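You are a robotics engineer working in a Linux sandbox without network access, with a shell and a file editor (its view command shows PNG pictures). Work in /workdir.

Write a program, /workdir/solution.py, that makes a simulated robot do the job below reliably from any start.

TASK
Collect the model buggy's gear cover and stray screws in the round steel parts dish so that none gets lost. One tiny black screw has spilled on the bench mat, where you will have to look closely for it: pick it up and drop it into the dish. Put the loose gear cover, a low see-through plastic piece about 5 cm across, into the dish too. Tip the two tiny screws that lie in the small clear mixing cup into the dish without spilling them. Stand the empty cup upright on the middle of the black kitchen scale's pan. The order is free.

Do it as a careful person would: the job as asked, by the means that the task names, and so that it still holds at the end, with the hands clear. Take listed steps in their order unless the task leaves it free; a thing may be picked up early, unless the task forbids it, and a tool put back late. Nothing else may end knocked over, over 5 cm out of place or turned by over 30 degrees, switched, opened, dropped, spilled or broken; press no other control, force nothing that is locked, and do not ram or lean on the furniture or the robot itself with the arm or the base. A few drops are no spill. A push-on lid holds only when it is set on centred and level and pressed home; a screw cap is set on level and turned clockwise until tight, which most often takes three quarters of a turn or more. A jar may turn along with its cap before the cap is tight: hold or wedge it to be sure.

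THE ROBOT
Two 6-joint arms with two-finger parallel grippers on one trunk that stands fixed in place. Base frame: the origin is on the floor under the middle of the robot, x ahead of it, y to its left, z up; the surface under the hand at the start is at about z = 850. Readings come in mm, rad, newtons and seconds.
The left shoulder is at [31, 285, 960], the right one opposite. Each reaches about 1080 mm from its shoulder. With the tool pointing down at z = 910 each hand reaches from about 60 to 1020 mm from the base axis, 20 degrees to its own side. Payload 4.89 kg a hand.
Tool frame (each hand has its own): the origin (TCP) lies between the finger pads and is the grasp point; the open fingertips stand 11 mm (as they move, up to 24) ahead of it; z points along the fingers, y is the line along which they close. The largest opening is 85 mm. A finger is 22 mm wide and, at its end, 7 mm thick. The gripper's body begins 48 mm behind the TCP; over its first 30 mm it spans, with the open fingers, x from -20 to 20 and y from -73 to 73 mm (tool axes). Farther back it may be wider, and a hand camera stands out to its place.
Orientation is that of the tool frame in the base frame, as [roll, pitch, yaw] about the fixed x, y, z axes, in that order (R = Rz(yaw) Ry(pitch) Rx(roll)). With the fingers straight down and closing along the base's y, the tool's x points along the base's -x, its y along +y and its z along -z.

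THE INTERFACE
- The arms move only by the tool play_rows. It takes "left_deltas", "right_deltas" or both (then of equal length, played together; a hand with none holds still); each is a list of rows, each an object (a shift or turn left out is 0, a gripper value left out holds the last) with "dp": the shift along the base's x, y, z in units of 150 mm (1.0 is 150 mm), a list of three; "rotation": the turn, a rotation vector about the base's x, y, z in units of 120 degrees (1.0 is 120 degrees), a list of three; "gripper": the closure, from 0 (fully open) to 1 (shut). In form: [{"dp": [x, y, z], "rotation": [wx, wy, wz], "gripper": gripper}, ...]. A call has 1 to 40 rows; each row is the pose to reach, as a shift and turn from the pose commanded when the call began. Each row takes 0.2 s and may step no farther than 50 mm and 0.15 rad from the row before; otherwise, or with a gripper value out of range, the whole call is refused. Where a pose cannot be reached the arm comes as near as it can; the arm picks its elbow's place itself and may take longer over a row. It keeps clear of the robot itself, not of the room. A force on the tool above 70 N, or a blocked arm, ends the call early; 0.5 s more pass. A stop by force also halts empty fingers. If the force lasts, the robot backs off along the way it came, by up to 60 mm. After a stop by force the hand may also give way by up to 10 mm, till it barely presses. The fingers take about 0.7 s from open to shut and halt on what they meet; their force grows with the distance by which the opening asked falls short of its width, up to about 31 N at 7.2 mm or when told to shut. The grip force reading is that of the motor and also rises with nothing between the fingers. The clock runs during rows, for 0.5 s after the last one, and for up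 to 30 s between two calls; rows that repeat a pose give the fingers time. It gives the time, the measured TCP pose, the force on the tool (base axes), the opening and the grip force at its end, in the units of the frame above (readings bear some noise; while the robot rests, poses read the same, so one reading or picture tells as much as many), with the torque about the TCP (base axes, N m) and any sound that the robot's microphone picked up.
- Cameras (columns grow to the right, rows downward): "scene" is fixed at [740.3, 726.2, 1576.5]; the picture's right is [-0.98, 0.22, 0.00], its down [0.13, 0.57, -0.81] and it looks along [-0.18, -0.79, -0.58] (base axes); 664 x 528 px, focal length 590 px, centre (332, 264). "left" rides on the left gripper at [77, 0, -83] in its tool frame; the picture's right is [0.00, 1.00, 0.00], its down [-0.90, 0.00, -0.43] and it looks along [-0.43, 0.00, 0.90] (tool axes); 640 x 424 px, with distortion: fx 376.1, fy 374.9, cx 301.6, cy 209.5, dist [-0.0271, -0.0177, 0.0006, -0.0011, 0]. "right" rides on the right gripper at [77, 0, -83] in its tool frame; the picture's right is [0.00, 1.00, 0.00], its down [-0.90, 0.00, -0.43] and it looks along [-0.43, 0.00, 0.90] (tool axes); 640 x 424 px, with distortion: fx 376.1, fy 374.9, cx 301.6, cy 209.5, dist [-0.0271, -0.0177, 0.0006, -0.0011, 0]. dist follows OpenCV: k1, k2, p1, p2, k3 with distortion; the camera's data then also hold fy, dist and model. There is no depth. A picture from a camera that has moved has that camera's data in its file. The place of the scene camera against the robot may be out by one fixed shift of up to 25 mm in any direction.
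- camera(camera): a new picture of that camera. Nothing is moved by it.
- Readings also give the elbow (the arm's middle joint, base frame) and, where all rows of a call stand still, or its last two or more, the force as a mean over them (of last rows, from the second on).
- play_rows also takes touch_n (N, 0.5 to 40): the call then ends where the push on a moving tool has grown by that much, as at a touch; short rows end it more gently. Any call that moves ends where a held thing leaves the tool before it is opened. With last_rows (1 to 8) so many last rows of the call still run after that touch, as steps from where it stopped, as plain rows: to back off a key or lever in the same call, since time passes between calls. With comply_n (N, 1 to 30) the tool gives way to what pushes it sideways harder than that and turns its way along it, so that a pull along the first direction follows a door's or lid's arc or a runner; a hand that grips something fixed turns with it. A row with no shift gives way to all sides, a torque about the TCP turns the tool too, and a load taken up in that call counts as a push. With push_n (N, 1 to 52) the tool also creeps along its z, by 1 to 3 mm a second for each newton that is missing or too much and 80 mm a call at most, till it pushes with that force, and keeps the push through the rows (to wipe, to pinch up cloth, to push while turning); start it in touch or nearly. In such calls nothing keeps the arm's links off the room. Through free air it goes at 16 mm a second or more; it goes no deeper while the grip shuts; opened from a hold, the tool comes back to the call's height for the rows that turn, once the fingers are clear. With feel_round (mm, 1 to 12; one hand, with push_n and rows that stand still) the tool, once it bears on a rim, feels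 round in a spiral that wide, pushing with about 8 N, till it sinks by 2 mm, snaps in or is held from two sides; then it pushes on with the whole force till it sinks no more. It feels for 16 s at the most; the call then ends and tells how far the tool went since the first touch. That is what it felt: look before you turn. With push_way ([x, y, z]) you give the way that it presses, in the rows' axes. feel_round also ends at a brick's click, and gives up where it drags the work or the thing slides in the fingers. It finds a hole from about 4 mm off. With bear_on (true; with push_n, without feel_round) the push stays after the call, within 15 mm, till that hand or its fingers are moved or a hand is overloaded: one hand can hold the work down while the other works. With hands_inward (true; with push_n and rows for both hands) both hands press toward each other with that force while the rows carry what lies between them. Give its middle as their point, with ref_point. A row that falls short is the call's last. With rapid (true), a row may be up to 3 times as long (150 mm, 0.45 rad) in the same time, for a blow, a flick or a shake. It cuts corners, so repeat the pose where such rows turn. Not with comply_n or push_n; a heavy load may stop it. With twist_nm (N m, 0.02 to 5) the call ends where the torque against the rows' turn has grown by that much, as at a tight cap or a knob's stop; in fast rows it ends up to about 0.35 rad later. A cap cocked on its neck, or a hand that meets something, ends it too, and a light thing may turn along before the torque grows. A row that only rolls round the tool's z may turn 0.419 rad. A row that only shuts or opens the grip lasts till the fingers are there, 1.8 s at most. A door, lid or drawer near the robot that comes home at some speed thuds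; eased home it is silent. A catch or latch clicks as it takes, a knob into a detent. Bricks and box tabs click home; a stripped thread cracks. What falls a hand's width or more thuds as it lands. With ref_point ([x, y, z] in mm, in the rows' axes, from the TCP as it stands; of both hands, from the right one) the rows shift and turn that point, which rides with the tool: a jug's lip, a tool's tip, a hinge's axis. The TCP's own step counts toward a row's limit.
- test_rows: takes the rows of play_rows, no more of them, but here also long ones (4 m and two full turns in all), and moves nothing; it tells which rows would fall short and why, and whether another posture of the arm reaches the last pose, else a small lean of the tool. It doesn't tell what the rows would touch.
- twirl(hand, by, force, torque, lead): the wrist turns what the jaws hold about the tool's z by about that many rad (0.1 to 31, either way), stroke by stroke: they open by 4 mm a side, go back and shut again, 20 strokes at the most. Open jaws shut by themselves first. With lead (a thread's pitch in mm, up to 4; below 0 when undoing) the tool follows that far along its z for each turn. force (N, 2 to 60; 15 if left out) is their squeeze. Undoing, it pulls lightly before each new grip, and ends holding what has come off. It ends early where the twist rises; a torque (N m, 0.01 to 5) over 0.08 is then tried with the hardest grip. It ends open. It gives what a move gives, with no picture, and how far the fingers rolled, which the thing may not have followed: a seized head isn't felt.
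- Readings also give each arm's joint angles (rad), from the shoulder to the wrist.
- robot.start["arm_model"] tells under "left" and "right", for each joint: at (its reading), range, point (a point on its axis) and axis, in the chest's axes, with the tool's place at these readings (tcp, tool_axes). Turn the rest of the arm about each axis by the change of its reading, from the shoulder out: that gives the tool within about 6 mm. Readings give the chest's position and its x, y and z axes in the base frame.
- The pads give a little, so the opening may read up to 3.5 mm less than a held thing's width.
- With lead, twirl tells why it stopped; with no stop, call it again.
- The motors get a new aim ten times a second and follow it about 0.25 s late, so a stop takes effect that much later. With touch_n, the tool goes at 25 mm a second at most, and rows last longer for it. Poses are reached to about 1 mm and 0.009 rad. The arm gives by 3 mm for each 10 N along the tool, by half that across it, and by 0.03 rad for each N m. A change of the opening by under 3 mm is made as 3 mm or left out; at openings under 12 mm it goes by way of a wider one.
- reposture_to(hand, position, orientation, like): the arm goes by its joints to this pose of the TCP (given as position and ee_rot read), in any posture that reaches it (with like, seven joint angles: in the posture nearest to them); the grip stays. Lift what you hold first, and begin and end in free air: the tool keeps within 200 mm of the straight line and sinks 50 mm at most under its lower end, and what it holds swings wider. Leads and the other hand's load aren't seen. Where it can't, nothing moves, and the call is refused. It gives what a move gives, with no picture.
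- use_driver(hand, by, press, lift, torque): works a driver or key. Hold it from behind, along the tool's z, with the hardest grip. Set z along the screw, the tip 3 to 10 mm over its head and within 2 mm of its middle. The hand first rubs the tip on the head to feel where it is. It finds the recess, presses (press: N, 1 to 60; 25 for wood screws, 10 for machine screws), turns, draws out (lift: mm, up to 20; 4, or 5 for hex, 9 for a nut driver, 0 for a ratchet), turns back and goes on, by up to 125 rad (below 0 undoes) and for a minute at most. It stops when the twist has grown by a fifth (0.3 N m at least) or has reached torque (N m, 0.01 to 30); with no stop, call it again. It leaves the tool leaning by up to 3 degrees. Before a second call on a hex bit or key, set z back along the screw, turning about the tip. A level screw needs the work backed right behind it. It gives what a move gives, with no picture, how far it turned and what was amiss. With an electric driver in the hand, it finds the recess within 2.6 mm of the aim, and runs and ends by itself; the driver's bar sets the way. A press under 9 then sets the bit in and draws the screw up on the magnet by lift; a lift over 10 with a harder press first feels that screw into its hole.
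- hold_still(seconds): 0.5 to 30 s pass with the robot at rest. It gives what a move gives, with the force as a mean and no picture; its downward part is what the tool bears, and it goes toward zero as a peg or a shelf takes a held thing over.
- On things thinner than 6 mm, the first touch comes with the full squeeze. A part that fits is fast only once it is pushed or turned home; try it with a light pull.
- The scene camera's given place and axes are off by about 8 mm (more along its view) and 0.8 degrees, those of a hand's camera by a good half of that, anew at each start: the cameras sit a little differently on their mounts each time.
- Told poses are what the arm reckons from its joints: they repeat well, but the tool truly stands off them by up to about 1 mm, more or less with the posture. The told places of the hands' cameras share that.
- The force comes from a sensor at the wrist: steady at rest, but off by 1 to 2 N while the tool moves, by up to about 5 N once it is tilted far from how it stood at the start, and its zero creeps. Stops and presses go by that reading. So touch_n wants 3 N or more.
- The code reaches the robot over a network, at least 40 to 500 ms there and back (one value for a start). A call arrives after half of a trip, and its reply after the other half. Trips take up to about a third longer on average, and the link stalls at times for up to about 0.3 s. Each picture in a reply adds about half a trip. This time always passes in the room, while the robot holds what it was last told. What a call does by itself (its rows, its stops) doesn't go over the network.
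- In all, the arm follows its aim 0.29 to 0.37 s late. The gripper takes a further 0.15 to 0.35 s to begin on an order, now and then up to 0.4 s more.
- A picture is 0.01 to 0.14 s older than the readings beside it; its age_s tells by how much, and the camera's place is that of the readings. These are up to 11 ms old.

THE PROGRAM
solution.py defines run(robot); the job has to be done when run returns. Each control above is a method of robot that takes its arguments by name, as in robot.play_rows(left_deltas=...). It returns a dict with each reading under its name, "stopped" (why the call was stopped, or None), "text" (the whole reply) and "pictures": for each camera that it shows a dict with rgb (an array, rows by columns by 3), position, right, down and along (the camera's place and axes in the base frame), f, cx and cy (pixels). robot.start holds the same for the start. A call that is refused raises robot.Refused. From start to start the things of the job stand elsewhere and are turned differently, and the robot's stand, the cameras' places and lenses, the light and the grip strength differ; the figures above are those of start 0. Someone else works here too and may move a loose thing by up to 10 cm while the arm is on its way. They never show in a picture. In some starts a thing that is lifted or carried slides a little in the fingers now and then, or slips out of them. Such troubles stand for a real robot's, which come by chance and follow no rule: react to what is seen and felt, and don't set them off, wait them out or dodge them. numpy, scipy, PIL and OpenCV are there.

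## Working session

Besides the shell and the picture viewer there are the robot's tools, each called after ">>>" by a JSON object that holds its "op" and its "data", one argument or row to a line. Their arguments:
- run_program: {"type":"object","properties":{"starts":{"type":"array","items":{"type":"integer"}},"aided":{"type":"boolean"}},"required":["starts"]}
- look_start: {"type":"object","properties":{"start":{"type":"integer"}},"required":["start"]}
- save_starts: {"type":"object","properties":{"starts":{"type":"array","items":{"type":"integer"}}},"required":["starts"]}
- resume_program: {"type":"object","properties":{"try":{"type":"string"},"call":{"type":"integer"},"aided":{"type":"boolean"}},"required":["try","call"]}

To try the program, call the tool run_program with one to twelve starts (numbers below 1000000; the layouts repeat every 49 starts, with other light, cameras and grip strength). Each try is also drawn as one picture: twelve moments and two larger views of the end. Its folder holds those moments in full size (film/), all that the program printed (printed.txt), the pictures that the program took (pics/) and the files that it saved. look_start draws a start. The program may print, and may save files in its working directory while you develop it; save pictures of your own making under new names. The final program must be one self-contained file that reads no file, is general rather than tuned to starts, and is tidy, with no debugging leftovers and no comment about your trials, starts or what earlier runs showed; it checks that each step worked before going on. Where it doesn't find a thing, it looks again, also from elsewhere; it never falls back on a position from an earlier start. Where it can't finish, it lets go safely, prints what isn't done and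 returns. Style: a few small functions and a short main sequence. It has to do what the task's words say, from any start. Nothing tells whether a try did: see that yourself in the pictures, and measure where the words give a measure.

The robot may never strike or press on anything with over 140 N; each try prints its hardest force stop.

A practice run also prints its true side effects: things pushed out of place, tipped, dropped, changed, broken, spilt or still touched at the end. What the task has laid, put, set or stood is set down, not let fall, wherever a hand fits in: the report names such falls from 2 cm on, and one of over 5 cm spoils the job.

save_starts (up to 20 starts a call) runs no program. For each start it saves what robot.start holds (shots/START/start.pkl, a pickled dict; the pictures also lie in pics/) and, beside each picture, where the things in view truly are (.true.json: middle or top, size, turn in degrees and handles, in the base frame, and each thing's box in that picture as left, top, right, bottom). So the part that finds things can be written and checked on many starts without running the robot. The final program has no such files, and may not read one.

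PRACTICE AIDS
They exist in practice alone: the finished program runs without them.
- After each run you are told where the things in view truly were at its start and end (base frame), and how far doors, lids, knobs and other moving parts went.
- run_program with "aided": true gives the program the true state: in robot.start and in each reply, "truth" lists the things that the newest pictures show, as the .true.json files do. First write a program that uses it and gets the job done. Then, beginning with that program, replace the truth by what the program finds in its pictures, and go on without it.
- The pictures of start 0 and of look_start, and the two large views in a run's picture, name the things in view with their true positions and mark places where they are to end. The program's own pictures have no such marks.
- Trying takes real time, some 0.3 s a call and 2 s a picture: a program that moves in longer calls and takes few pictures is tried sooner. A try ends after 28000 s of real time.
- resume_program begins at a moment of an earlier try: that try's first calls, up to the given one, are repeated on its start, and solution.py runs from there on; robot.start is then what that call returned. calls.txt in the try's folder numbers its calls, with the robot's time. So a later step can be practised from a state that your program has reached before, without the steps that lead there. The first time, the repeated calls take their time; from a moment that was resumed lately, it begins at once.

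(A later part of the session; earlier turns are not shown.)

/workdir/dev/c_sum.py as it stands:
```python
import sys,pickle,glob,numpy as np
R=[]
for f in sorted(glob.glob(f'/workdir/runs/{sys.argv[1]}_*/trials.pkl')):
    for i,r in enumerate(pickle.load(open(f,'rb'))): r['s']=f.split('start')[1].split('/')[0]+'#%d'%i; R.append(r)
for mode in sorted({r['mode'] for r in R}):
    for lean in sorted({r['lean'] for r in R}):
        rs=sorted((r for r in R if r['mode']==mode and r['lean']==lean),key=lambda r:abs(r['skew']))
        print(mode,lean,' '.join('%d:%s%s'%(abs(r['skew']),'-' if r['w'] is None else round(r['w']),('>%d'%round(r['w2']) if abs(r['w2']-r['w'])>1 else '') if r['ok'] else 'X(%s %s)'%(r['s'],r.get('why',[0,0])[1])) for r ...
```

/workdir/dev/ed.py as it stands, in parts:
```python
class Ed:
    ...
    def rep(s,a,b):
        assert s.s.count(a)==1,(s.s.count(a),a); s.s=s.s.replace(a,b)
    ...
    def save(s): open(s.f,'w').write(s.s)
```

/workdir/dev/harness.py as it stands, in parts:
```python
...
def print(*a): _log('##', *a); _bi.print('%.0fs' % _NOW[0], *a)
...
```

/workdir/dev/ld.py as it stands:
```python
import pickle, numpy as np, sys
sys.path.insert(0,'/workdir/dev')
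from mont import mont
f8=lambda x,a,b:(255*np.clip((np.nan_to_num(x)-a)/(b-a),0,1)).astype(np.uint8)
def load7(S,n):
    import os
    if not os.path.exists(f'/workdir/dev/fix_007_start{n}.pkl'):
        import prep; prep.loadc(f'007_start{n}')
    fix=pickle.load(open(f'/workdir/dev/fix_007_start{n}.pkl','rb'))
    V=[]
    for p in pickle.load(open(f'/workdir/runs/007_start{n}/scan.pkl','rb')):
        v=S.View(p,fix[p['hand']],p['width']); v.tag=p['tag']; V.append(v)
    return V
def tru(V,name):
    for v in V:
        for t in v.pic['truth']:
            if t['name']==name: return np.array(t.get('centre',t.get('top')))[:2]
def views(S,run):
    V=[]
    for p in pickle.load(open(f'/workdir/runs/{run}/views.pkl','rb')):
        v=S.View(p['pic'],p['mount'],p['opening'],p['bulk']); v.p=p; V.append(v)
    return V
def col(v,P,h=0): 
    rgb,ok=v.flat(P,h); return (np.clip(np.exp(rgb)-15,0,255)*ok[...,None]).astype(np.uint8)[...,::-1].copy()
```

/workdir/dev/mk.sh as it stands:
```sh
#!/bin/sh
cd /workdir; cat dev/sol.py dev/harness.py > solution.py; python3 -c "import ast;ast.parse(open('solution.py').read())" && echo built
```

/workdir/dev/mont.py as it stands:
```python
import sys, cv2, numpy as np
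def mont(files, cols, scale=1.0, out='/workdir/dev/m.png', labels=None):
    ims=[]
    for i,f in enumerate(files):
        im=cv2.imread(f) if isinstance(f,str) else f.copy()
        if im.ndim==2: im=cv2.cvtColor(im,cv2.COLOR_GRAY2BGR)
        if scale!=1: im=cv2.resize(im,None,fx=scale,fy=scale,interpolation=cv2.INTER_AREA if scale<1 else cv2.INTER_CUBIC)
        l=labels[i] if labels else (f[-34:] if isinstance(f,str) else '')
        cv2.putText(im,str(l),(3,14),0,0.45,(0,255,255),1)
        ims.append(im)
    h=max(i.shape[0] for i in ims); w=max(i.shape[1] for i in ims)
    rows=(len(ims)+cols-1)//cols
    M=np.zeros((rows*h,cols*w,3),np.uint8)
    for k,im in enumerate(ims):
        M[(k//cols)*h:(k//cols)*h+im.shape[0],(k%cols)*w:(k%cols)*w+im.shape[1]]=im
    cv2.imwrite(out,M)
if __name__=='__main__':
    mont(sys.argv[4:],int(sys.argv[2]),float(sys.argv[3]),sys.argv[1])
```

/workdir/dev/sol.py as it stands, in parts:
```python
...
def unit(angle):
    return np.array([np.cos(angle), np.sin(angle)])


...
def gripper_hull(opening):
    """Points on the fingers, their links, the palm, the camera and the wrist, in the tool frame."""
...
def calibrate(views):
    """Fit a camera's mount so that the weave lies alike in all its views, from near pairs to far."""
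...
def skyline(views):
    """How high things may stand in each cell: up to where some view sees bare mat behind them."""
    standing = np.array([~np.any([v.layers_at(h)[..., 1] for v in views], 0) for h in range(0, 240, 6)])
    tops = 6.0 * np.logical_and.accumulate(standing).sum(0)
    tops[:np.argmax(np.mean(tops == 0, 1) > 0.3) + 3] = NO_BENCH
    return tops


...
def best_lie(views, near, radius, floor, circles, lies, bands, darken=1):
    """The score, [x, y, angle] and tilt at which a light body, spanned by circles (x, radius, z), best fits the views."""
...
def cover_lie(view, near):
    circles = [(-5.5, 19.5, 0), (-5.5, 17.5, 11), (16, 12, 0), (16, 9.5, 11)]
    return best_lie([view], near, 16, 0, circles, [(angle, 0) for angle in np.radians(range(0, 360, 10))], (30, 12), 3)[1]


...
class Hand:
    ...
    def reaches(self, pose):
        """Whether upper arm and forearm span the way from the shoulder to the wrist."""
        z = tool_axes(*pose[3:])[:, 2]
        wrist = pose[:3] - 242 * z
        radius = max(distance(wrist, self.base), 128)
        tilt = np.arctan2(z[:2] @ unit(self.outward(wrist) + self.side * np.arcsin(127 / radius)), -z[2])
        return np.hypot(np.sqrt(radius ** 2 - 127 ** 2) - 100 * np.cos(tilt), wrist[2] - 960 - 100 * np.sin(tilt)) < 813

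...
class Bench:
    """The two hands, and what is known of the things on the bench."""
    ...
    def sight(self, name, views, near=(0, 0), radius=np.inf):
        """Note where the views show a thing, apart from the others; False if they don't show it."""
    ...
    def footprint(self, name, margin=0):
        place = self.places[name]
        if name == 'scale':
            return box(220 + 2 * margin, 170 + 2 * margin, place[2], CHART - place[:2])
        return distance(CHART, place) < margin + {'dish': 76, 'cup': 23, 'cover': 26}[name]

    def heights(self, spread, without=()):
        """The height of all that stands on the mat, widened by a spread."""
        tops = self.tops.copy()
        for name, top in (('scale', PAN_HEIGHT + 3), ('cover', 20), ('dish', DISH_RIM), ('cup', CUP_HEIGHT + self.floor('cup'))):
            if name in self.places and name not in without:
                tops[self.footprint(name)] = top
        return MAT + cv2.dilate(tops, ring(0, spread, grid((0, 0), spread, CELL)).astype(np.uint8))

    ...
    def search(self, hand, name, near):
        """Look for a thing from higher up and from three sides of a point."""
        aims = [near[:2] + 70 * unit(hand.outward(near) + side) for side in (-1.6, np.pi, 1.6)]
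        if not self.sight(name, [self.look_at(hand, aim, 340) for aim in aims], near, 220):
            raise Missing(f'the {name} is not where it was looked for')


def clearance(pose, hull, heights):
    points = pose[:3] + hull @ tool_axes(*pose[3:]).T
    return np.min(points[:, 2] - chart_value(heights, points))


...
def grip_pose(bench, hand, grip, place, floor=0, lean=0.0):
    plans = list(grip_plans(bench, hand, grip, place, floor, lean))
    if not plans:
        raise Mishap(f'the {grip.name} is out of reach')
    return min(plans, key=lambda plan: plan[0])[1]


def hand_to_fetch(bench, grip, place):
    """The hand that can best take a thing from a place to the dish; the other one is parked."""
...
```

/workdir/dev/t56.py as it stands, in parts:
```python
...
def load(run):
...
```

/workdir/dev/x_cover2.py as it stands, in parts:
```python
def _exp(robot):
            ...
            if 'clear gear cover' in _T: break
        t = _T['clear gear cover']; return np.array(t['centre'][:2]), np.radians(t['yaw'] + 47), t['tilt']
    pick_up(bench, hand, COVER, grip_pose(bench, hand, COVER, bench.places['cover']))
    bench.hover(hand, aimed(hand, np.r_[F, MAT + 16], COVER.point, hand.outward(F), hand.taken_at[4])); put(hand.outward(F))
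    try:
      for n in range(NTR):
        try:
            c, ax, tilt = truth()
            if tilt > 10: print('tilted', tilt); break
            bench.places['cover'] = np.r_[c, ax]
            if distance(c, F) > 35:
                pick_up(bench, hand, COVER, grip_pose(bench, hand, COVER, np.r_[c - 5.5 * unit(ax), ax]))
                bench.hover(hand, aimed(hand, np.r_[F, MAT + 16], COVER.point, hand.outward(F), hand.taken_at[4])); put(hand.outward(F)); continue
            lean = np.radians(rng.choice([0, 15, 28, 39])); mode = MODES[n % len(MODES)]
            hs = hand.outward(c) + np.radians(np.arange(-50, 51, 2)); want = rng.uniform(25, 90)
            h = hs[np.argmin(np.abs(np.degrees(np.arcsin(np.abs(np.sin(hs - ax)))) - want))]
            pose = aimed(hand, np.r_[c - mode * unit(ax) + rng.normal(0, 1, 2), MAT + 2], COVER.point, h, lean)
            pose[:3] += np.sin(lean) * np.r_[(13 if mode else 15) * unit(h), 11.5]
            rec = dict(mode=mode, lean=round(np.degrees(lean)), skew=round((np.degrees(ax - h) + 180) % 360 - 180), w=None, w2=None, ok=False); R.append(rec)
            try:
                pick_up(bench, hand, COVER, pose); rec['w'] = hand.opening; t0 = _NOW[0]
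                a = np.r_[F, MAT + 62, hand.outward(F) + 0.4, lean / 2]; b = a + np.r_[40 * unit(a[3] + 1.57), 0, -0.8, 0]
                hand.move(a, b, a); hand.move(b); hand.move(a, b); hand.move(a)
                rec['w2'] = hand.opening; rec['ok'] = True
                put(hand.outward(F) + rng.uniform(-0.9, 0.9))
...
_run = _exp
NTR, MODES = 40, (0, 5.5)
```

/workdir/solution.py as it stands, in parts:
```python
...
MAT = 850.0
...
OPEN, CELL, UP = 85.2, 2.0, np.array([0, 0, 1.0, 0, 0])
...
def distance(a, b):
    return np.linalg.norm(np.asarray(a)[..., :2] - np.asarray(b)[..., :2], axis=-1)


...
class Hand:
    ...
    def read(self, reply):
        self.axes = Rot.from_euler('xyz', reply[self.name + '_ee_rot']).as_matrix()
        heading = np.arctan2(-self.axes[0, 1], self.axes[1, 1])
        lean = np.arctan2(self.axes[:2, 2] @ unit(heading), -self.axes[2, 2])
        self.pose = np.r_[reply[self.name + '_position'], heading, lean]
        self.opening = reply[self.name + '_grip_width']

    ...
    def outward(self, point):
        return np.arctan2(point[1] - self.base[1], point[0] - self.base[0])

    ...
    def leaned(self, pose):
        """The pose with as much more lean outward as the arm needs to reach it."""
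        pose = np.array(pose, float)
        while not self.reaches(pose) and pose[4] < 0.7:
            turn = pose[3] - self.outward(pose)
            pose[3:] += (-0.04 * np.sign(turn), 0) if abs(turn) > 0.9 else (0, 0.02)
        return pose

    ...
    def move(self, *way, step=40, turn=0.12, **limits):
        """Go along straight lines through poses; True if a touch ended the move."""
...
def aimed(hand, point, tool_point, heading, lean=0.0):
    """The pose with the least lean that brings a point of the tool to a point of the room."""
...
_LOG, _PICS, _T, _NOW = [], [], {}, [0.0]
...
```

```bash
cd /workdir/dev; cat ed.py; python3 - <<'E'
from ed import Ed
e=Ed()
e.rep("""# and in it, the widths that prove a sound hold, the radius of the load, and the costs of lean and skew.
Grip = namedtuple('Grip', 'name point height wide tight widths bulk costs')
SCREW = Grip('screw', (9.7, 0, 24.3), 1, 18, 0, (1.3, 5.4), 5, (150, 50))
CUP = Grip('cup', (0, 0, 3), 37, 70, 37, (38.5, 52), 45, (60, 0))
FALLEN_CUP = Grip('cup', (0, 0, 11), 21, 70, 35, (36.5, 52), 45, (60, 0))
COVER = Grip('cover', (0, 0, 22.5), 2, 70, 25, (27.5, 60), 35, (60, 10))
""","""# and in it, the widths that prove a sound hold, the radius of the load, the cost of a rad of lean, and the
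# costs of pads that stand 0, 15, ... 90 degrees askew to its length, where it may be squeezed out.
Grip = namedtuple('Grip', 'name point height wide tight widths bulk lean_cost skew_costs')
SCREW = Grip('screw', (9.7, 0, 24.3), 1, 18, 0, (1.3, 5.4), 5, 150, (0, 33, 58, 71, 69, 54, 30))
CUP = Grip('cup', (0, 0, 3), 37, 70, 37, (38.5, 52), 45, 60, [0] * 7)
FALLEN_CUP = Grip('cup', (0, 0, 11), 21, 70, 35, (36.5, 52), 45, 60, [0] * 7)
COVER = Grip('cover', (0, 0, 22.5), 2, 70, 25, (27.5, 60), 35, 60, (0, 2, 8, 40, 200, 160, 110))
""")
e.rep("""        skew = abs(np.sin(pose[3] - place[2]))
        if grip is SCREW:  # it is best held by its sides, well by its ends, and badly askew
            skew = 0.6 * skew + abs(np.sin(2 * (pose[3] - place[2])))
        if hand.reaches(pose):
            yield -np.minimum(room, 0).sum() + np.dot(grip.costs, (pose[4], skew)) + 4 * abs(turn), pose
""","""        skew = np.interp(np.arcsin(abs(np.sin(pose[3] - place[2]))), np.linspace(0, np.pi / 2, 7), grip.skew_costs)
        if hand.reaches(pose):
            yield -np.minimum(room, 0).sum() + grip.lean_cost * pose[4] + skew + 4 * abs(turn), pose
""")
e.rep("np.r_[15 * unit(pose[3]), 11.5]","np.r_[13 * unit(pose[3]), 11.5]")
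e.rep("""def cover_lie(view, near):
    circles = [(-5.5, 19.5, 0), (-5.5, 17.5, 11), (16, 12, 0), (16, 9.5, 11)]
    return best_lie([view], near, 16, 0,""","""def cover_lie(view, near):
    \"\"\"The [x, y] of the cover's widest place and the angle toward its narrow end.\"\"\"
    circles = [(-1.5, 19.5, 0), (-1.5, 17.5, 11), (20, 12, 0), (20, 9.5, 11)]
    return best_lie([view], near, 20, 0,""")
e.save()
E
cat > t60.py <<'E'
# cover plans over the known layouts
import glob,sys,pickle,os,numpy as np
import sol as S
from ld import views
class R: start={h+k:v for h in('left','right') for k,v in (('_ee_rot',[3.14,0,3.14]),('_position',[400,0,1200]),('_grip_width',85))}
if not os.path.exists('maps.pkl'):
    M={}
    for f in sorted(glob.glob('../runs/*/views.pkl'))[::-1]:
        run=f.split('/')[2]; lay=int(run.split('start')[1])%49
        if lay in M or int(run[:3])<20: continue
        V=views(S,run)[:24]
        if len(V)<24 or not V[0].p['truth']: continue
        for g in (V[:12],V[12:]): S.calibrate(g)
        b=S.Bench(R); b.tops=S.skyline(V)
        for name in S.THINGS:
            if b.sight(name,V): b.tops[b.footprint(name,14)]=0
        t=[t for v in V for t in v.p['truth'] if t['name']=='clear gear cover'][0]
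        M[lay]=(b.tops,dict(b.places),np.r_[t['centre'][:2],np.radians(t['yaw']+47)])
    pickle.dump(M,open('maps.pkl','wb'))
M=pickle.load(open('maps.pkl','rb'))
for lay,(tops,places,c) in sorted(M.items()):
    b=S.Bench(R); b.tops=tops; b.places.update(places); b.park=lambda but=None:None
    b.places['cup']=np.r_[places['scale'][:2]+[18,0],0]; out=[]
    for d in (0,30,60,90,120,150):
        p=np.r_[c[:2]-4*S.unit(c[2]+np.radians(d)),c[2]+np.radians(d)]
        h=S.hand_to_fetch(b,S.COVER,p); q=S.grip_pose(b,h,S.COVER,p)
        room=S.clearance(q,S.gripper_hull(70),b.heights(4,['cover']))
        out.append('%s s%2d l%2d r%3d'%(h.name[0],np.degrees(np.arcsin(abs(np.sin(q[3]-p[2])))),np.degrees(q[4]),min(room,9)))
    print('%2d'%lay,c[:2],' | '.join(out))
E
time python3 t60.py
```

```text
class Ed:
    def __init__(s,f='/workdir/dev/sol.py'): s.f=f; s.s=open(f).read()
    def rep(s,a,b):
        assert s.s.count(a)==1,(s.s.count(a),a); s.s=s.s.replace(a,b)
    def span(s,a,b,new):
        assert s.s.count(a)==1,(s.s.count(a),a); i=s.s.index(a); j=s.s.index(b,i+1) if b else len(s.s); s.s=s.s[:i]+new+s.s[j:]
    def save(s): open(s.f,'w').write(s.s)
 0 [957. -35.] r s 2 l14 r  8 | r s12 l16 r  8 | r s22 l20 r  7 | l s16 l25 r  7 | r s17 l21 r  7 | r s 7 l17 r  7
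 1 [949.  -1.] l s21 l17 r  7 | r s12 l16 r  8 | r s 7 l16 r  8 | l s38 l29 r  7 | r s87 l18 r  7 | l s81 l30 r  7
 2 [984.  34.] l s 9 l22 r  7 | l s10 l23 r  7 | l s20 l26 r  7 | r s21 l30 r  7 | l s89 l23 r  7 | l s19 l22 r  7
 3 [785.  60.] l s 1 l 0 r  8 | l s 1 l 0 r  8 | l s11 l 0 r  8 | l s18 l 0 r  8 | l s 1 l 0 r  8 | l s 1 l 0 r  8
 4 [ 892. -145.] r s19 l 0 r  8 | r s29 l 0 r  8 | r s20 l 0 r  8 | r s40 l 0 r  8 | r s10 l 0 r  8 | r s 0 l 0 r  8
 5 [ 933. -147.] r s29 l 2 r  8 | r s30 l 1 r  8 | r s 0 l 1 r  8 | r s40 l 8 r  8 | r s10 l10 r  8 | r s19 l13 r  8
 6 [ 752. -207.] r s 1 l 0 r  8 | r s 1 l 0 r  8 | r s 1 l 0 r  8 | r s 8 l 0 r  8 | r s38 l 0 r  8 | r s20 l 0 r  8
 7 [956.  -9.] r s17 l17 r  8 | r s12 l17 r  8 | r s22 l20 r  7 | l s27 l21 r  4 | l s 2 l22 r  4 | r s27 l19 r  7
 8 [1002.   22.] r s45 l38 r  6 | l s26 l28 r  6 | l s 2 l28 r  6 | r s35 l36 r  7 | r s 5 l36 r  7 | r s24 l36 r  7
 9 [982. 200.] l s20 l 8 r  8 | l s 0 l 8 r-11 | l s29 l 8 r-11 | l s29 l10 r-37 | l s80 l 9 r  8 | l s40 l10 r  8
10 [ 945. -161.] r s 6 l 4 r  8 | r s23 l 4 r  8 | r s26 l24 r  7 | r s 3 l20 r  7 | r s33 l17 r  8 | r s36 l 2 r  5
11 [816. 110.] l s29 l 0 r  8 | l s30 l 0 r  2 | l s 0 l 0 r  8 | l s29 l 0 r  8 | l s20 l 0 r  8 | l s 9 l 0 r  8
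12 [701.  95.] l s 9 l 0 r  8 | l s 0 l 0 r  8 | l s29 l 0 r  8 | l s41 l 0 r  8 | l s21 l 0 r  8 | l s 1 l 0 r  8
13 [693.  -1.] r s22 l 0 r  8 | r s 2 l 0 r  8 | r s 7 l 0 r  8 | r s37 l 0 r  8 | r s42 l 0 r  8 | r s22 l 0 r  8
14 [ 968. -110.] r s 5 l13 r  8 | r s 4 l13 r  8 | r s13 l14 r  8 | r s23 l19 r  7 | r s26 l18 r  8 | r s16 l13 r  8
15 [951. -61.] r s34 l25 r  7 | r s25 l13 r  8 | r s 5 l12 r  8 | r s 5 l11 r  8 | r s15 l12 r  8 | r s15 l18 r  8
16 [ 904. -115.] r s14 l 0 r  8 | r s 5 l 0 r  8 | r s 5 l 0 r  8 | r s35 l 0 r  8 | r s43 l 0 r  8 | r s43 l 0 r  8
17 [980.  49.] l s 7 l20 r  7 | l s12 l21 r  7 | l s22 l24 r  7 | r s13 l33 r  7 | r s33 l36 r  7 | l s27 l18 r  7
19 [699.  64.] l s15 l 0 r  8 | l s35 l 0 r  8 | l s14 l 0 r  8 | l s 4 l 0 r  8 | l s 4 l 0 r  8 | l s 4 l 0 r  8
23 [777.  47.] l s 2 l 0 r  8 | l s 2 l 0 r  8 | l s 7 l 0 r  8 | l s 7 l 0 r  8 | l s 7 l 0 r  8 | l s 2 l 0 r  8
25 [ 968. -163.] r s45 l 9 r -1 | r s14 l25 r  7 | r s15 l24 r  7 | r s46 l23 r  7 | r s13 l 8 r-73 | r s26 l 7 r-49
34 [796.  30.] r s43 l 0 r  8 | r s23 l 0 r  8 | r s 6 l 0 r  8 | r s 6 l 0 r  8 | r s 6 l 0 r  8 | r s36 l 0 r  8
35 [ 999. -181.] r s40 l15 r  8 | r s29 l30 r  7 | r s19 l17 r  8 | r s 9 l14 r  8 | r s 9 l13 r  8 | r s10 l14 r  8
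real	7m4.746s
user	7m54.843s
sys	0m10.163s
```

```bash
cd /workdir; python3 - <<'E'
s=open('dev/x_cover2.py').read()
s=s.replace("if tilt > 10: print('tilted', tilt); break","if tilt > 10 or distance(c, F) > 400: print('tilted or lost', tilt); break")
s=s.replace("rng.choice([0, 15, 28, 39])","rng.choice([20, 30, 39])").replace("want = rng.uniform(25, 90)","want = rng.uniform(15, 48)")
s=s.replace("            pose = aimed(hand, np.r_[c - mode","            if 50 < np.degrees(np.arcsin(abs(np.sin(h - ax)))) < 78: h = hs[np.argmin(np.abs(np.sin(hs - ax)))]\n            pose = aimed(hand, np.r_[c - mode")
s=s.replace("NTR, MODES = 40, (0, 5.5)","NTR, MODES = 44, (2.5, 5.5)")
open('dev/x_cover2.py','w').write(s)
E
sh dev/mk.sh; cat dev/x_cover2.py >> solution.py
```

```text
built
```

>>> {"op": "run_program", "data": {
  "starts": [74,52,62],
  "aided": true
}}

```text
start 74: the program ran to its end; ended at 1670 s after 768 calls; force stops 0; side effects: none; picture: runs/038_start74/film.png
truly, at the start (base frame, mm): steel parts dish middle [527.0, -226.0, 871.0], turned 168.0 degrees; clear gear cover middle [968.0, -163.0, 858.0], turned -145.0 degrees; mixing cup middle [663.0, 37.0, 878.0], turned 64.0 degrees; kitchen scale pan top [608.0, 190.0, 868.0], turned -90.0 degrees; kitchen scale tare button middle [504.0, 135.0, 869.0], slid to -0.0 (shut 0.0, open 2.0)
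truly, at the end (base frame, mm): steel parts dish middle [527.0, -226.0, 871.0], turned 168.0 degrees; clear gear cover middle [708.0, -118.0, 859.0], turned -13.0 degrees; mixing cup middle [663.0, 37.0, 878.0], turned 64.0 degrees; kitchen scale pan top [608.0, 190.0, 868.0], turned -90.0 degrees; motor shaft middle [840.0, -220.0, 887.0], turned to 0.0 degrees (shut 0.0, open 360.0); brushed motor middle [840.0, -220.0, 866.0], turned -90.0 degrees; cross wrench middle [865.0, -79.0, 854.0], turned -104.0 degrees; battery pack middle [760.0, -310.0, 858.0], turned -102.0 degrees; motor shaft middle [855.0, -275.0, 887.0], turned to -0.0 degrees (shut 0.0, open 360.0); brushed motor middle [855.0, -275.0, 866.0], turned -90.0 degrees; wheel nut middle [790.0, 91.0, 877.0], turned 0.0 degrees; pinion gear middle [892.0, -6.0, 854.0], turned 110.0 degrees; ribbed front wheel middle [790.0, 100.0, 877.0], turned 0.0 degrees; steering knuckle middle [790.0, 109.0, 877.0], turned to -0.0 degrees (shut -25.0, open 25.0); battery pack middle [830.0, -350.0, 858.0], turned -82.0 degrees; battery pack middle [765.0, -380.0, 858.0], turned -10.0 degrees
truly, parts that move: kitchen scale tare button slides from 0 (shut) to 2 (open) mm: -0 at the start, -0 to -0 on the way, -0 at the end; steering knuckle turns from -25 (shut) to 25 (open) degrees: -0 at the start, -0 to -0 on the way, -0 at the end; servo tester switch slides from 0 (shut) to 8 (open) mm: 0 at the start, 0 to 0 on the way, 0 at the end; servo tester knob turns from -70 (shut) to 70 (open) degrees: -0 at the start, -0 to -0 on the way, -0 at the end; front suspension arm turns from -2 (shut) to 11 (open) degrees: -0.1 at the start, -0.1 to -0.1 on the way, -0.1 at the end; tie rod slides from -7 (shut) to 7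 (open) mm: -0 at the start, -0 to -0 on the way, -0 at the end; steering rack slides from -7 (shut) to 7 (open) mm: -0 at the start, -0 to -0 on the way, -0 at the end; steering bellcrank turns from -25 (shut) to 25 (open) degrees: -0 at the start, -0 to -0 on the way, -0 at the end
1670s 43 trials 6 failed
end 1670s 69 pics

start 52: the program ran to its end; ended at 158 s after 87 calls; force stops 0; side effects: gear cover on the floor; picture: runs/038_start52/film.png
truly, at the start (base frame, mm): steel parts dish middle [570.0, -195.0, 871.0], turned -74.0 degrees; clear gear cover middle [785.0, 60.0, 858.0], turned -132.0 degrees; mixing cup middle [692.0, 32.0, 878.0], turned 54.0 degrees; kitchen scale pan top [608.0, 240.0, 868.0], turned -90.0 degrees; kitchen scale tare button middle [504.0, 185.0, 869.0], slid to -0.0 (shut 0.0, open 2.0); kitchen scale middle [590.0, 240.0, 859.0], turned -90.0 degrees
truly, at the end (base frame, mm): steel parts dish middle [570.0, -195.0, 871.0], turned -74.0 degrees; mixing cup middle [692.0, 32.0, 878.0], turned 54.0 degrees; kitchen scale pan top [608.0, 240.0, 868.0], turned -90.0 degrees; kitchen scale tare button middle [504.0, 185.0, 869.0], slid to -0.0 (shut 0.0, open 2.0); kitchen scale middle [590.0, 240.0, 859.0], turned -90.0 degrees; ribbed front wheel middle [790.0, 150.0, 877.0], turned 0.0 degrees; front suspension arm middle [788.0, 187.0, 875.0], turned to -0.1 degrees (shut -2.0, open 11.0); battery pack middle [760.0, -260.0, 858.0], turned -102.0 degrees; cross wrench middle [865.0, -29.0, 854.0], turned -104.0 degrees; brushed motor middle [840.0, -170.0, 866.0], turned -90.0 degrees; steering bellcrank middle [815.0, 216.0, 872.0], turned to -0.0 degrees (shut -25.0, open 25.0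); drag link middle [829.0, 207.0, 879.0], slid to -0.0 (shut -6.0, open 6.0); front suspension arm middle [786.0, 264.0, 875.0], turned to -0.1 degrees (shut -2.0, open 11.0); steering bellcrank middle [814.0, 236.0, 872.0], turned to -0.0 degrees (shut -25.0, open 25.0); pinion gear middle [892.0, 44.0, 854.0], turned 110.0 degrees; battery pack middle [765.0, -330.0, 858.0], turned -10.0 degrees
truly, parts that move: kitchen scale tare button slides from 0 (shut) to 2 (open) mm: -0 at the start, -0 to -0 on the way, -0 at the end; steering knuckle turns from -25 (shut) to 25 (open) degrees: -0 at the start, -0 to -0 on the way, -0 at the end; front suspension arm turns from -2 (shut) to 11 (open) degrees: -0.1 at the start, -0.1 to -0.1 on the way, -0.1 at the end; tie rod slides from -7 (shut) to 7 (open) mm: -0 at the start, -0 to -0 on the way, -0 at the end; servo tester switch slides from 0 (shut) to 8 (open) mm: 0 at the start, 0 to 0 on the way, 0 at the end; servo tester knob turns from -70 (shut) to 70 (open) degrees: -0 at the start, -0 to -0 on the way, -0 at the end; steering bellcrank turns from -25 (shut) to 25 (open) degrees: -0 at the start, -0 to -0 on the way, -0 at the end; front suspension arm turns from -2 (shut) to 11 (open) degrees: -0.1 at the start, -0.1 to -0.1 on the way, -0.1 at the end
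158s tilted or lost 0
158s 1 trials 0 failed
end 158s 27 pics

start 62: the program ran to its end; ended at 1967 s after 774 calls; force stops 0; side effects: none; picture: runs/038_start62/film.png
truly, at the start (base frame, mm): steel parts dish middle [528.0, -293.0, 871.0], turned 107.0 degrees; clear gear cover middle [693.0, -1.0, 858.0], turned -6.0 degrees; mixing cup middle [515.0, -153.0, 878.0], turned 171.0 degrees; kitchen scale pan top [558.0, 140.0, 868.0], turned -90.0 degrees; kitchen scale tare button middle [454.0, 85.0, 869.0], slid to -0.0 (shut 0.0, open 2.0); kitchen scale middle [540.0, 140.0, 859.0], turned -90.0 degrees
truly, at the end (base frame, mm): motor screw middle [873.0, -95.0, 852.0], turned 37.0 degrees; steel parts dish middle [528.0, -293.0, 871.0], turned 107.0 degrees; clear gear cover middle [662.0, -86.0, 859.0], turned -88.0 degrees; mixing cup middle [513.0, -154.0, 878.0], turned 172.0 degrees; kitchen scale pan top [558.0, 140.0, 868.0], turned -90.0 degrees; wheel nut middle [740.0, 41.0, 877.0], turned 0.0 degrees; ribbed front wheel middle [740.0, 50.0, 877.0], turned 0.0 degrees; steering knuckle middle [740.0, 59.0, 877.0], turned to -0.0 degrees (shut -25.0, open 25.0); cross wrench middle [815.0, -129.0, 854.0], turned -104.0 degrees; front suspension arm middle [738.0, 87.0, 875.0], turned to -0.1 degrees (shut -2.0, open 11.0); tie rod middle [755.0, 82.0, 877.0], slid to -0.0 (shut -7.0, open 7.0); pinion gear middle [842.0, -56.0, 854.0], turned 110.0 degrees; drag link middle [778.0, 107.0, 879.0], slid to -0.0 (shut -6.0, open 6.0); steering bellcrank middle [765.0, 116.0, 872.0], turned to -0.0 degrees (shut -25.0, open 25.0); antenna tube middle [857.0, 11.0, 852.0], turned -111.0 degrees; brushed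 motor middle [790.0, -270.0, 866.0], turned -90.0 degrees
truly, parts that move: kitchen scale tare button slides from 0 (shut) to 2 (open) mm: -0 at the start, -0 to -0 on the way, -0 at the end; servo tester switch slides from 0 (shut) to 8 (open) mm: 0 at the start, 0 to 0 on the way, 0 at the end; servo tester knob turns from -70 (shut) to 70 (open) degrees: -0 at the start, -0 to -0 on the way, -0 at the end; steering knuckle turns from -25 (shut) to 25 (open) degrees: -0 at the start, -0 to -0 on the way, -0 at the end; front suspension arm turns from -2 (shut) to 11 (open) degrees: -0.1 at the start, -0.1 to -0.1 on the way, -0.1 at the end; steering bellcrank turns from -25 (shut) to 25 (open) degrees: -0 at the start, -0 to -0 on the way, -0 at the end; pit stand turntable turns from 0 (shut) to 360 (open) degrees: 30 at the start, 30 to 30 on the way, 30 at the end; tie rod slides from -7 (shut) to 7 (open) mm: -0 at the start, -0 to -0 on the way, -0 at the end
1966s 44 trials 5 failed
end 1966s 69 pics
```

```bash
cd /workdir; python3 dev/c_sum.py 038
```

```text
2.5 20 23:35 23:36 26:35 30:34 34:35 35:35 44:34 44:35 45:35 149:36>34 151:36 155:34 156:35 159:35 161:34
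2.5 30 17:35 22:35 30:35 34:35 40:34 40:35 41:34 46:34 133:31X(74#34 3.6) 137:36>34 144:36>34 150:36 154:36>34 163:34
2.5 39 17:35 23:-X(62#22 0) 30:35 30:-X(62#32 0) 31:-X(62#18 0) 33:35 34:35>33 37:35 42:35 44:35 135:-X(74#20 0) 140:35 140:36>34 144:-X(74#18 0) 150:36 153:-X(74#32 0)
5.5 20 19:35 21:36 24:35 25:35 29:35 29:35 32:34 34:34 41:35 42:35 139:37>35 148:36 148:36 158:35 160:35 160:34
5.5 30 15:35 16:35 22:35 24:35 27:35>34 43:35 144:37>34 147:36 148:36 150:36 154:36 157:35 157:35>34
5.5 39 17:-X(62#21 0) 19:35 20:35 20:35 23:35 26:35 27:35 31:35 36:-X(62#33 0) 42:34 133:-X(74#31 0) 143:-X(74#33 0) 161:35 164:35>34
```

```bash
cd /workdir; tail -12 runs/038_start52/log.txt | cut -c1-200; grep -h "'ok': False" runs/038_start*/log.txt | cut -c1-200; sed -n '/p28/p' runs/037_start52/log.txt | cut -c1-200
```

```text
  89.5 p25 cover lie [784.   64.    4.9] err [-1.  4.] angle err 5
  89.5 p25 free [452.   2.] 149.58609561052123
  89.5 p25 grip pose cover left [ 784.   64.  874. -106.    0.] turn -80 [8, 8, 8, 8]
 101.3 p25 grip 25 34.8
 103.2 p25 detour [784.   63.9] [693.   82.9] [452.1   1.9]
 112.3 p25 touch [452.   2. 868. -47.  -0.] [452.   2. 874. -47.  -0.]
 129.6 p26 grip 25 35.1
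 149.2 p26 touch [446.   7. 871. -43.  20.] [446.   7. 880. -42.  20.]
 151.3 p26 SOUND thud, thud
 155.2 p26 REC {'mode': 2.5, 'lean': 20, 'skew': 45, 'w': 35.1, 'w2': 34.4, 'ok': True}
 158.2 p27 ## tilted or lost 0
 158.2 p27 ## 1 trials 0 failed
 953.4 p44 REC {'mode': 2.5, 'lean': 39, 'skew': 31, 'w': None, 'w2': None, 'ok': False, 'why': ('the fingers met something on t', 0, 70.1)}
1060.6 p47 REC {'mode': 5.5, 'lean': 39, 'skew': 17, 'w': None, 'w2': None, 'ok': False, 'why': ('the fingers met something on t', 0, 70.1)}
1080.3 p48 REC {'mode': 2.5, 'lean': 39, 'skew': 23, 'w': None, 'w2': None, 'ok': False, 'why': ('the fingers met something on t', 0, 70.4)}
1500.5 p58 REC {'mode': 2.5, 'lean': 39, 'skew': 30, 'w': None, 'w2': None, 'ok': False, 'why': ('the fingers met something on t', 0, 70.4)}
1519.7 p59 REC {'mode': 5.5, 'lean': 39, 'skew': 36, 'w': None, 'w2': None, 'ok': False, 'why': ('the fingers met something on t', 0, 70.4)}
 827.9 p44 REC {'mode': 2.5, 'lean': 39, 'skew': 144, 'w': None, 'w2': None, 'ok': False, 'why': ('the fingers met something on t', 0, 70.0)}
 882.2 p46 REC {'mode': 2.5, 'lean': 39, 'skew': 135, 'w': None, 'w2': None, 'ok': False, 'why': ('the fingers met something on t', 0, 70.4)}
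1278.5 p57 REC {'mode': 5.5, 'lean': 39, 'skew': -133, 'w': None, 'w2': None, 'ok': False, 'why': ('the fingers met something on t', 0, 70.0)}
1294.1 p58 REC {'mode': 2.5, 'lean': 39, 'skew': -153, 'w': None, 'w2': None, 'ok': False, 'why': ('the fingers met something on t', 0, 70.0)}
1310.0 p59 REC {'mode': 5.5, 'lean': 39, 'skew': -143, 'w': None, 'w2': None, 'ok': False, 'why': ('the fingers met something on t', 0, 70.0)}
1334.5 p60 REC {'mode': 2.5, 'lean': 30, 'skew': -133, 'w': 30.8, 'w2': None, 'ok': False, 'why': ('the cover slipped out of the f', 3.6, 24.0)}
 170.5 p28 grip 25 48.1
 189.9 p28 touch [439.   7. 871. -23.  39.] [438.   7. 880. -22.  39.]
 191.9 p28 SOUND thud
 195.5 p28 REC {'mode': 0, 'lean': 39, 'skew': 70, 'w': 48.1, 'w2': 47.1, 'ok': True}
```

```bash
cd /workdir/dev; python3 - <<'E'
from ed import Ed
e=Ed()
e.rep("circles = [(-1.5, 19.5, 0), (-1.5, 17.5, 11), (20, 12, 0), (20, 9.5, 11)]","circles = [(0, 19.5, 0), (0, 17.5, 11), (21.5, 12, 0), (21.5, 9.5, 11)]")
e.rep("best_lie([view], near, 20, 0,","best_lie([view], near, 21, 0,")
e.rep("70, 25, (27.5, 60)","70, 25, (32.5, 60)")
e.rep("self.opening < self.load.widths[0] - 1","self.opening < self.load.tight + 1")
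e.save()
E
cat x_pinch2.py; cd ..; for d in runs/0{23,24,25,28,29,30,31,35,36}_*; do python3 - "$d" <<'E'
import sys,re
L=open(sys.argv[1]+'/log.txt').read().split('\n'); o=[]
for i,l in enumerate(L):
    if re.search(r'grip 0 [1-9]',l):
        gp=[x for x in L[max(i-5,0):i] if 'grip pose screw' in x]
        if not gp: continue
        nxt=[x for x in L[i+1:i+8] if 'STOP' in x]; end=[x for x in L[i+1:i+9] if re.search(r'p\d+ grip \d',x)]
        pose=re.search(r'\[(.*?)\]',gp[-1]).group(1).split()
        o.append('l%s w%s %s'%(pose[4],l.split()[-1],'SLIP %.1f'%(float(nxt[0].split()[0])-float(l.split()[0])) if nxt else '(%.0f)'%(float(end[0].split()[0])-float(l.split()[0])) if end else ''))
print(sys.argv[1][5:],' | '.join(o[:6]))
E
done
```

```text
def _exp(robot):
    rng = np.random.default_rng(int(abs(robot.start['left_position'][0]) * 10 + abs(robot.start['right_position'][2]) * 10))
    bench = Bench(robot); bench.survey()
    home = spot = np.array(_T['kitchen scale pan']['top'][:2]) + [315, -235]
    hand = bench.hands[1]; bench.park(but=hand); base = SCREW; n = stuck = 0
    while n < N_TRIALS:
        n += 1
        try:
            views = [bench.look_at(hand, spot, 140, a) for a in (.6, -.6)]
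            if not [t for t in robot.last['truth'] if t['name'] == 'motor screw']:
                bench.look_at(hand, spot, 300)
                if not [t for t in robot.last['truth'] if t['name'] == 'motor screw']: break
            t = dict(_T['motor screw']); c = np.array(t['centre'][:2])
            if distance(c, spot) > 14: views = [bench.look_at(hand, c, 140, a) for a in (.6, -.6)]
        except Mishap as m: _log('lost', m); break
        screw = screw_lie(views, c)
        stuck = stuck + 1 if distance(c, home) > 25 else 0
        if stuck > 4: break
        f = FACTORS(rng)
        _G['SCREW'] = g = base._replace(point=(f['x'], 0, 24.3))
        pose = grip_pose(bench, hand, g, screw)
        tx = ((np.r_[c, MAT + 1] - pose[:3]) @ tool_axes(*pose[3:]))[0]
        res = dict(f, pic=len(_PICS) - 1, heading=round(np.degrees(pose[3])), lean=round(np.degrees(pose[4])), rel=round((np.degrees(screw[2] - pose[3]) + 180) % 360 - 180), tilt=t['tilt'], tx=round(float(tx), 1), ok=False, w=None, sweep=0, moved=round(distance(c, home)))
        spot = screw[:2]
        try:
            bench.hover(hand, pose); hand.set_opening(g.wide); hand.move(pose + 8 * UP, step=5, touch_n=4)
            hand.move(pose - 6 * UP, step=1.5, touch_n=3)
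            hand.play([{'dp': [0, 0, -f['press'] / 150]}] * 2)
            res['dx'] = round(float(((hand.pose - pose)[:3] @ tool_axes(*pose[3:]))[0]), 1)
            hand.set_opening(0); res['w'] = hand.opening
            hand.move(hand.leaned(hand.pose + (6 + f['press']) * UP), step=1.5)
            if hand.opening > 0.6:
                hand.move(hand.leaned(hand.pose + 50 * UP), hand.leaned(hand.pose + [-60, 0, 50, .4, 0]))
                if hand.opening > 0.6:
                    res['ok'] = True
                    p = aimed(hand, np.r_[home, MAT + rng.choice([4, 4, 9])], g.point, hand.outward(home) + rng.uniform(-.5, .5))
                    hand.move(hand.leaned(p + 30 * UP), p, step=20); spot = home
        except Mishap as m:
            res['why'] = str(m)[:90]
        with suppress(Mishap): let_go(hand)
        _log('TRIAL', res)
    _bi.print(n, 'trials')
_run = _exp
N_TRIALS = 45
def FACTORS(rng): return dict(x=float(rng.choice([9, 10, 11])), press=2.5)
023_start51 l0. w5.3 (16)
023_start57 l9. w4.8 (16)
023_start58 l0. w4.4 (17)
023_start59 l0. w4.4 (17)
023_start60 l3. w1.2 (3) | l3. w4.8 (19)
023_start62 l0. w4.8 (19)
023_start64 l0. w4.4 (16)
023_start68 l0. w5.9 (2) | l0. w4.5 (18)
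024_start100 l0. w4.8 (17)
024_start101 l13. w5.1 SLIP 5.4 | l13. w5.1 (19)
024_start106 l9. w4.8 (18)
024_start109 l3. w4.9 (17)
024_start113 l0. w4.3 (17)
024_start115 l3. w4.4 SLIP 1.6 | l3. w4.8 (15)
024_start117 l0. w4.8 (25)
024_start62 l0. w4.5 (20)
025_start100 l0. w4.8 (17)
025_start102 l0. w4.4 (16)
025_start103 l0. w4.6 (18)
025_start104 l0. w4.8 (16)
025_start105 l0. w4.8 (16)
025_start107 l0. w4.8 (16)
025_start108 l0. w4.9 (16)
025_start110 l5. w4.5 (18)
025_start112 l0. w4.8 (16)
025_start114 l0. w4.4 (17)
025_start98 l0. w4.8 (15)
025_start99 l0. w4.8 (18)
028_start34 l13. w4.8 (16)
031_start23 
031_start25 
031_start34 
031_start35 
035_start23 l14. w4.8 (14) | l7. w4.4 (11) | l26. w2.9 (10) | l37. w4.4 (10)
035_start34 l10. w4.4 (10) | l28. w4.4 (14) | l4. w2.4 (12)
035_start35 l5. w4.3 (14) | l0. w2.4 (13)
036_start52 l13. w4.4 SLIP 13.1
036_start57 l10. w4.3 (16)
036_start72 l14. w4.5 (18)
036_start74 l10. w4.4 (16)
036_start83 l10. w4.3 (18)
036_start84 l5. w4.4 SLIP 12.7Traceback (most recent call last):
  File "<stdin>", line 2, in <module>
FileNotFoundError: [Errno 2] No such file or directory: 'runs/029_start34/log.txt'
Traceback (most recent call last):
  File "<stdin>", line 2, in <module>
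FileNotFoundError: [Errno 2] No such file or directory: 'runs/030_start34/log.txt'
```

```bash
cd /workdir; python3 - <<'E'
s=open('dev/x_pinch2.py').read()
a=s.index("                hand.move(hand.leaned(hand.pose + 50 * UP)"); b=s.index("                if hand.opening > 0.6:\n                    res['ok']")
s=s[:a]+"""                t0 = _NOW[0]; res['ws'] = []
                A = aimed(hand, np.r_[home, MAT + 26], g.point, hand.outward(home)); B = hand.leaned(A + [-25, -15, 6, .4, 0])
                for k in range(14):
                    hand.move([A, B][k % 2], step=15); res['ws'].append(hand.opening); res['t'] = round(_NOW[0] - t0, 1)
                    if hand.opening < 0.6: break
"""+s[b:]
s=s.replace("N_TRIALS = 45","N_TRIALS = 22").replace("rng.choice([9, 10, 11])), press=2.5","rng.choice([8, 9.7, 9.7])), press=2").replace("(6 + f['press'])","(5 + f['press'])")
open('dev/x_pinch3.py','w').write(s)
E
sh dev/mk.sh; cat dev/x_pinch3.py >> solution.py
```

```text
built
```

>>> {"op": "run_program", "data": {
  "starts": [52,84],
  "aided": true
}}

```text
start 52: the program ran to its end; ended at 752 s after 413 calls; force stops 0; side effects: none; picture: runs/039_start52/film.png
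truly, at the start (base frame, mm): steel parts dish middle [570.0, -195.0, 871.0], turned -74.0 degrees; clear gear cover middle [785.0, 60.0, 858.0], turned -132.0 degrees; mixing cup middle [692.0, 32.0, 878.0], turned 54.0 degrees; kitchen scale pan top [608.0, 240.0, 868.0], turned -90.0 degrees; kitchen scale tare button middle [504.0, 185.0, 869.0], slid to -0.0 (shut 0.0, open 2.0); kitchen scale middle [590.0, 240.0, 859.0], turned -90.0 degrees
truly, at the end (base frame, mm): motor screw middle [966.0, 11.0, 852.0], turned 127.0 degrees; steel parts dish middle [570.0, -195.0, 871.0], turned -74.0 degrees; clear gear cover middle [785.0, 60.0, 858.0], turned -132.0 degrees; mixing cup middle [692.0, 32.0, 878.0], turned 54.0 degrees; kitchen scale pan top [608.0, 240.0, 868.0], turned -90.0 degrees; body clip middle [970.0, -10.0, 850.0], turned 165.0 degrees; body clip middle [985.0, -4.0, 850.0], turned 169.0 degrees; pinion gear middle [892.0, 44.0, 854.0], turned 110.0 degrees; cross wrench middle [865.0, -29.0, 854.0], turned -104.0 degrees; antenna tube middle [907.0, 111.0, 852.0], turned -111.0 degrees; spiked rear wheel middle [967.0, 155.0, 880.0], turned 0.0 degrees; hex driver middle [1168.0, 23.0, 922.0], turned -90.0 degrees; driver block middle [1170.0, 10.0, 876.0], turned -90.0 degrees; hex driver middle [1172.0, -5.0, 922.0], turned -90.0 degrees; hex driver middle [1172.0, -35.0, 922.0], turned -90.0 degrees; run-in stand switch middle [941.0, -198.0, 880.0], slid to 0.0 (shut 0.0, open 8.0)
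truly, parts that move: kitchen scale tare button slides from 0 (shut) to 2 (open) mm: -0 at the start, -0 to -0 on the way, -0 at the end; steering knuckle turns from -25 (shut) to 25 (open) degrees: -0 at the start, -0 to -0 on the way, -0 at the end; front suspension arm turns from -2 (shut) to 11 (open) degrees: -0.1 at the start, -0.1 to -0.1 on the way, -0.1 at the end; tie rod slides from -7 (shut) to 7 (open) mm: -0 at the start, -0 to -0 on the way, -0 at the end; servo tester switch slides from 0 (shut) to 8 (open) mm: 0 at the start, 0 to 0 on the way, 0 at the end; servo tester knob turns from -70 (shut) to 70 (open) degrees: -0 at the start, -0 to -0 on the way, -0 at the end; steering bellcrank turns from -25 (shut) to 25 (open) degrees: -0 at the start, -0 to -0 on the way, -0 at the end; front suspension arm turns from -2 (shut) to 11 (open) degrees: -0.1 at the start, -0.1 to -0.1 on the way, -0.1 at the end
19 trials
end 751s 68 pics

start 84: the program ran to its end; ended at 1194 s after 680 calls; force stops 0; side effects: none; picture: runs/039_start84/film.png
truly, at the start (base frame, mm): steel parts dish middle [570.0, -373.0, 871.0], turned -101.0 degrees; clear gear cover middle [999.0, -181.0, 858.0], turned -152.0 degrees; mixing cup middle [489.0, -134.0, 878.0], turned 154.0 degrees; kitchen scale pan top [608.0, 140.0, 868.0], turned -90.0 degrees; kitchen scale tare button middle [504.0, 85.0, 869.0], slid to -0.0 (shut 0.0, open 2.0)
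truly, at the end (base frame, mm): motor screw middle [924.0, -94.0, 853.0], turned -122.0 degrees; steel parts dish middle [570.0, -373.0, 871.0], turned -101.0 degrees; clear gear cover middle [999.0, -181.0, 858.0], turned -152.0 degrees; mixing cup middle [489.0, -134.0, 878.0], turned 154.0 degrees; kitchen scale pan top [608.0, 140.0, 868.0], turned -90.0 degrees; body clip middle [970.0, -110.0, 850.0], turned 165.0 degrees; pinion gear middle [892.0, -56.0, 854.0], turned 110.0 degrees; body clip middle [985.0, -104.0, 850.0], turned 169.0 degrees; cross wrench middle [865.0, -129.0, 854.0], turned -104.0 degrees; antenna tube middle [907.0, 11.0, 852.0], turned -111.0 degrees; wheel nut middle [967.0, 47.0, 880.0], turned 0.0 degrees; spiked rear wheel middle [967.0, 55.0, 880.0], turned 0.0 degrees; rear suspension arm middle [959.0, 83.0, 878.0], turned to -0.0 degrees (shut -2.0, open 11.0); ribbed front wheel middle [790.0, 50.0, 877.0], turned 0.0 degrees; brushed motor middle [840.0, -270.0, 866.0], turned -90.0 degrees; steering knuckle middle [790.0, 59.0, 877.0], turned to -0.0 degrees (shut -25.0, open 25.0)
truly, parts that move: kitchen scale tare button slides from 0 (shut) to 2 (open) mm: -0 at the start, -0 to -0 on the way, -0 at the end; servo tester switch slides from 0 (shut) to 8 (open) mm: 0 at the start, 0 to 0 on the way, 0 at the end; servo tester knob turns from -70 (shut) to 70 (open) degrees: -0 at the start, -0 to -0 on the way, -0 at the end; steering knuckle turns from -25 (shut) to 25 (open) degrees: -0 at the start, -0 to -0 on the way, -0 at the end; front suspension arm turns from -2 (shut) to 11 (open) degrees: -0.1 at the start, -0.1 to -0.1 on the way, -0.1 at the end; tie rod slides from -7 (shut) to 7 (open) mm: -0 at the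 start, -0 to -0 on the way, -0 at the end; steering bellcrank turns from -25 (shut) to 25 (open) degrees: -0 at the start, -0 to -0 on the way, -0 at the end; pit stand turntable turns from 0 (shut) to 360 (open) degrees: 30 at the start, 30 to 30 on the way, 30 at the end
22 trials
end 1194s 72 pics
```

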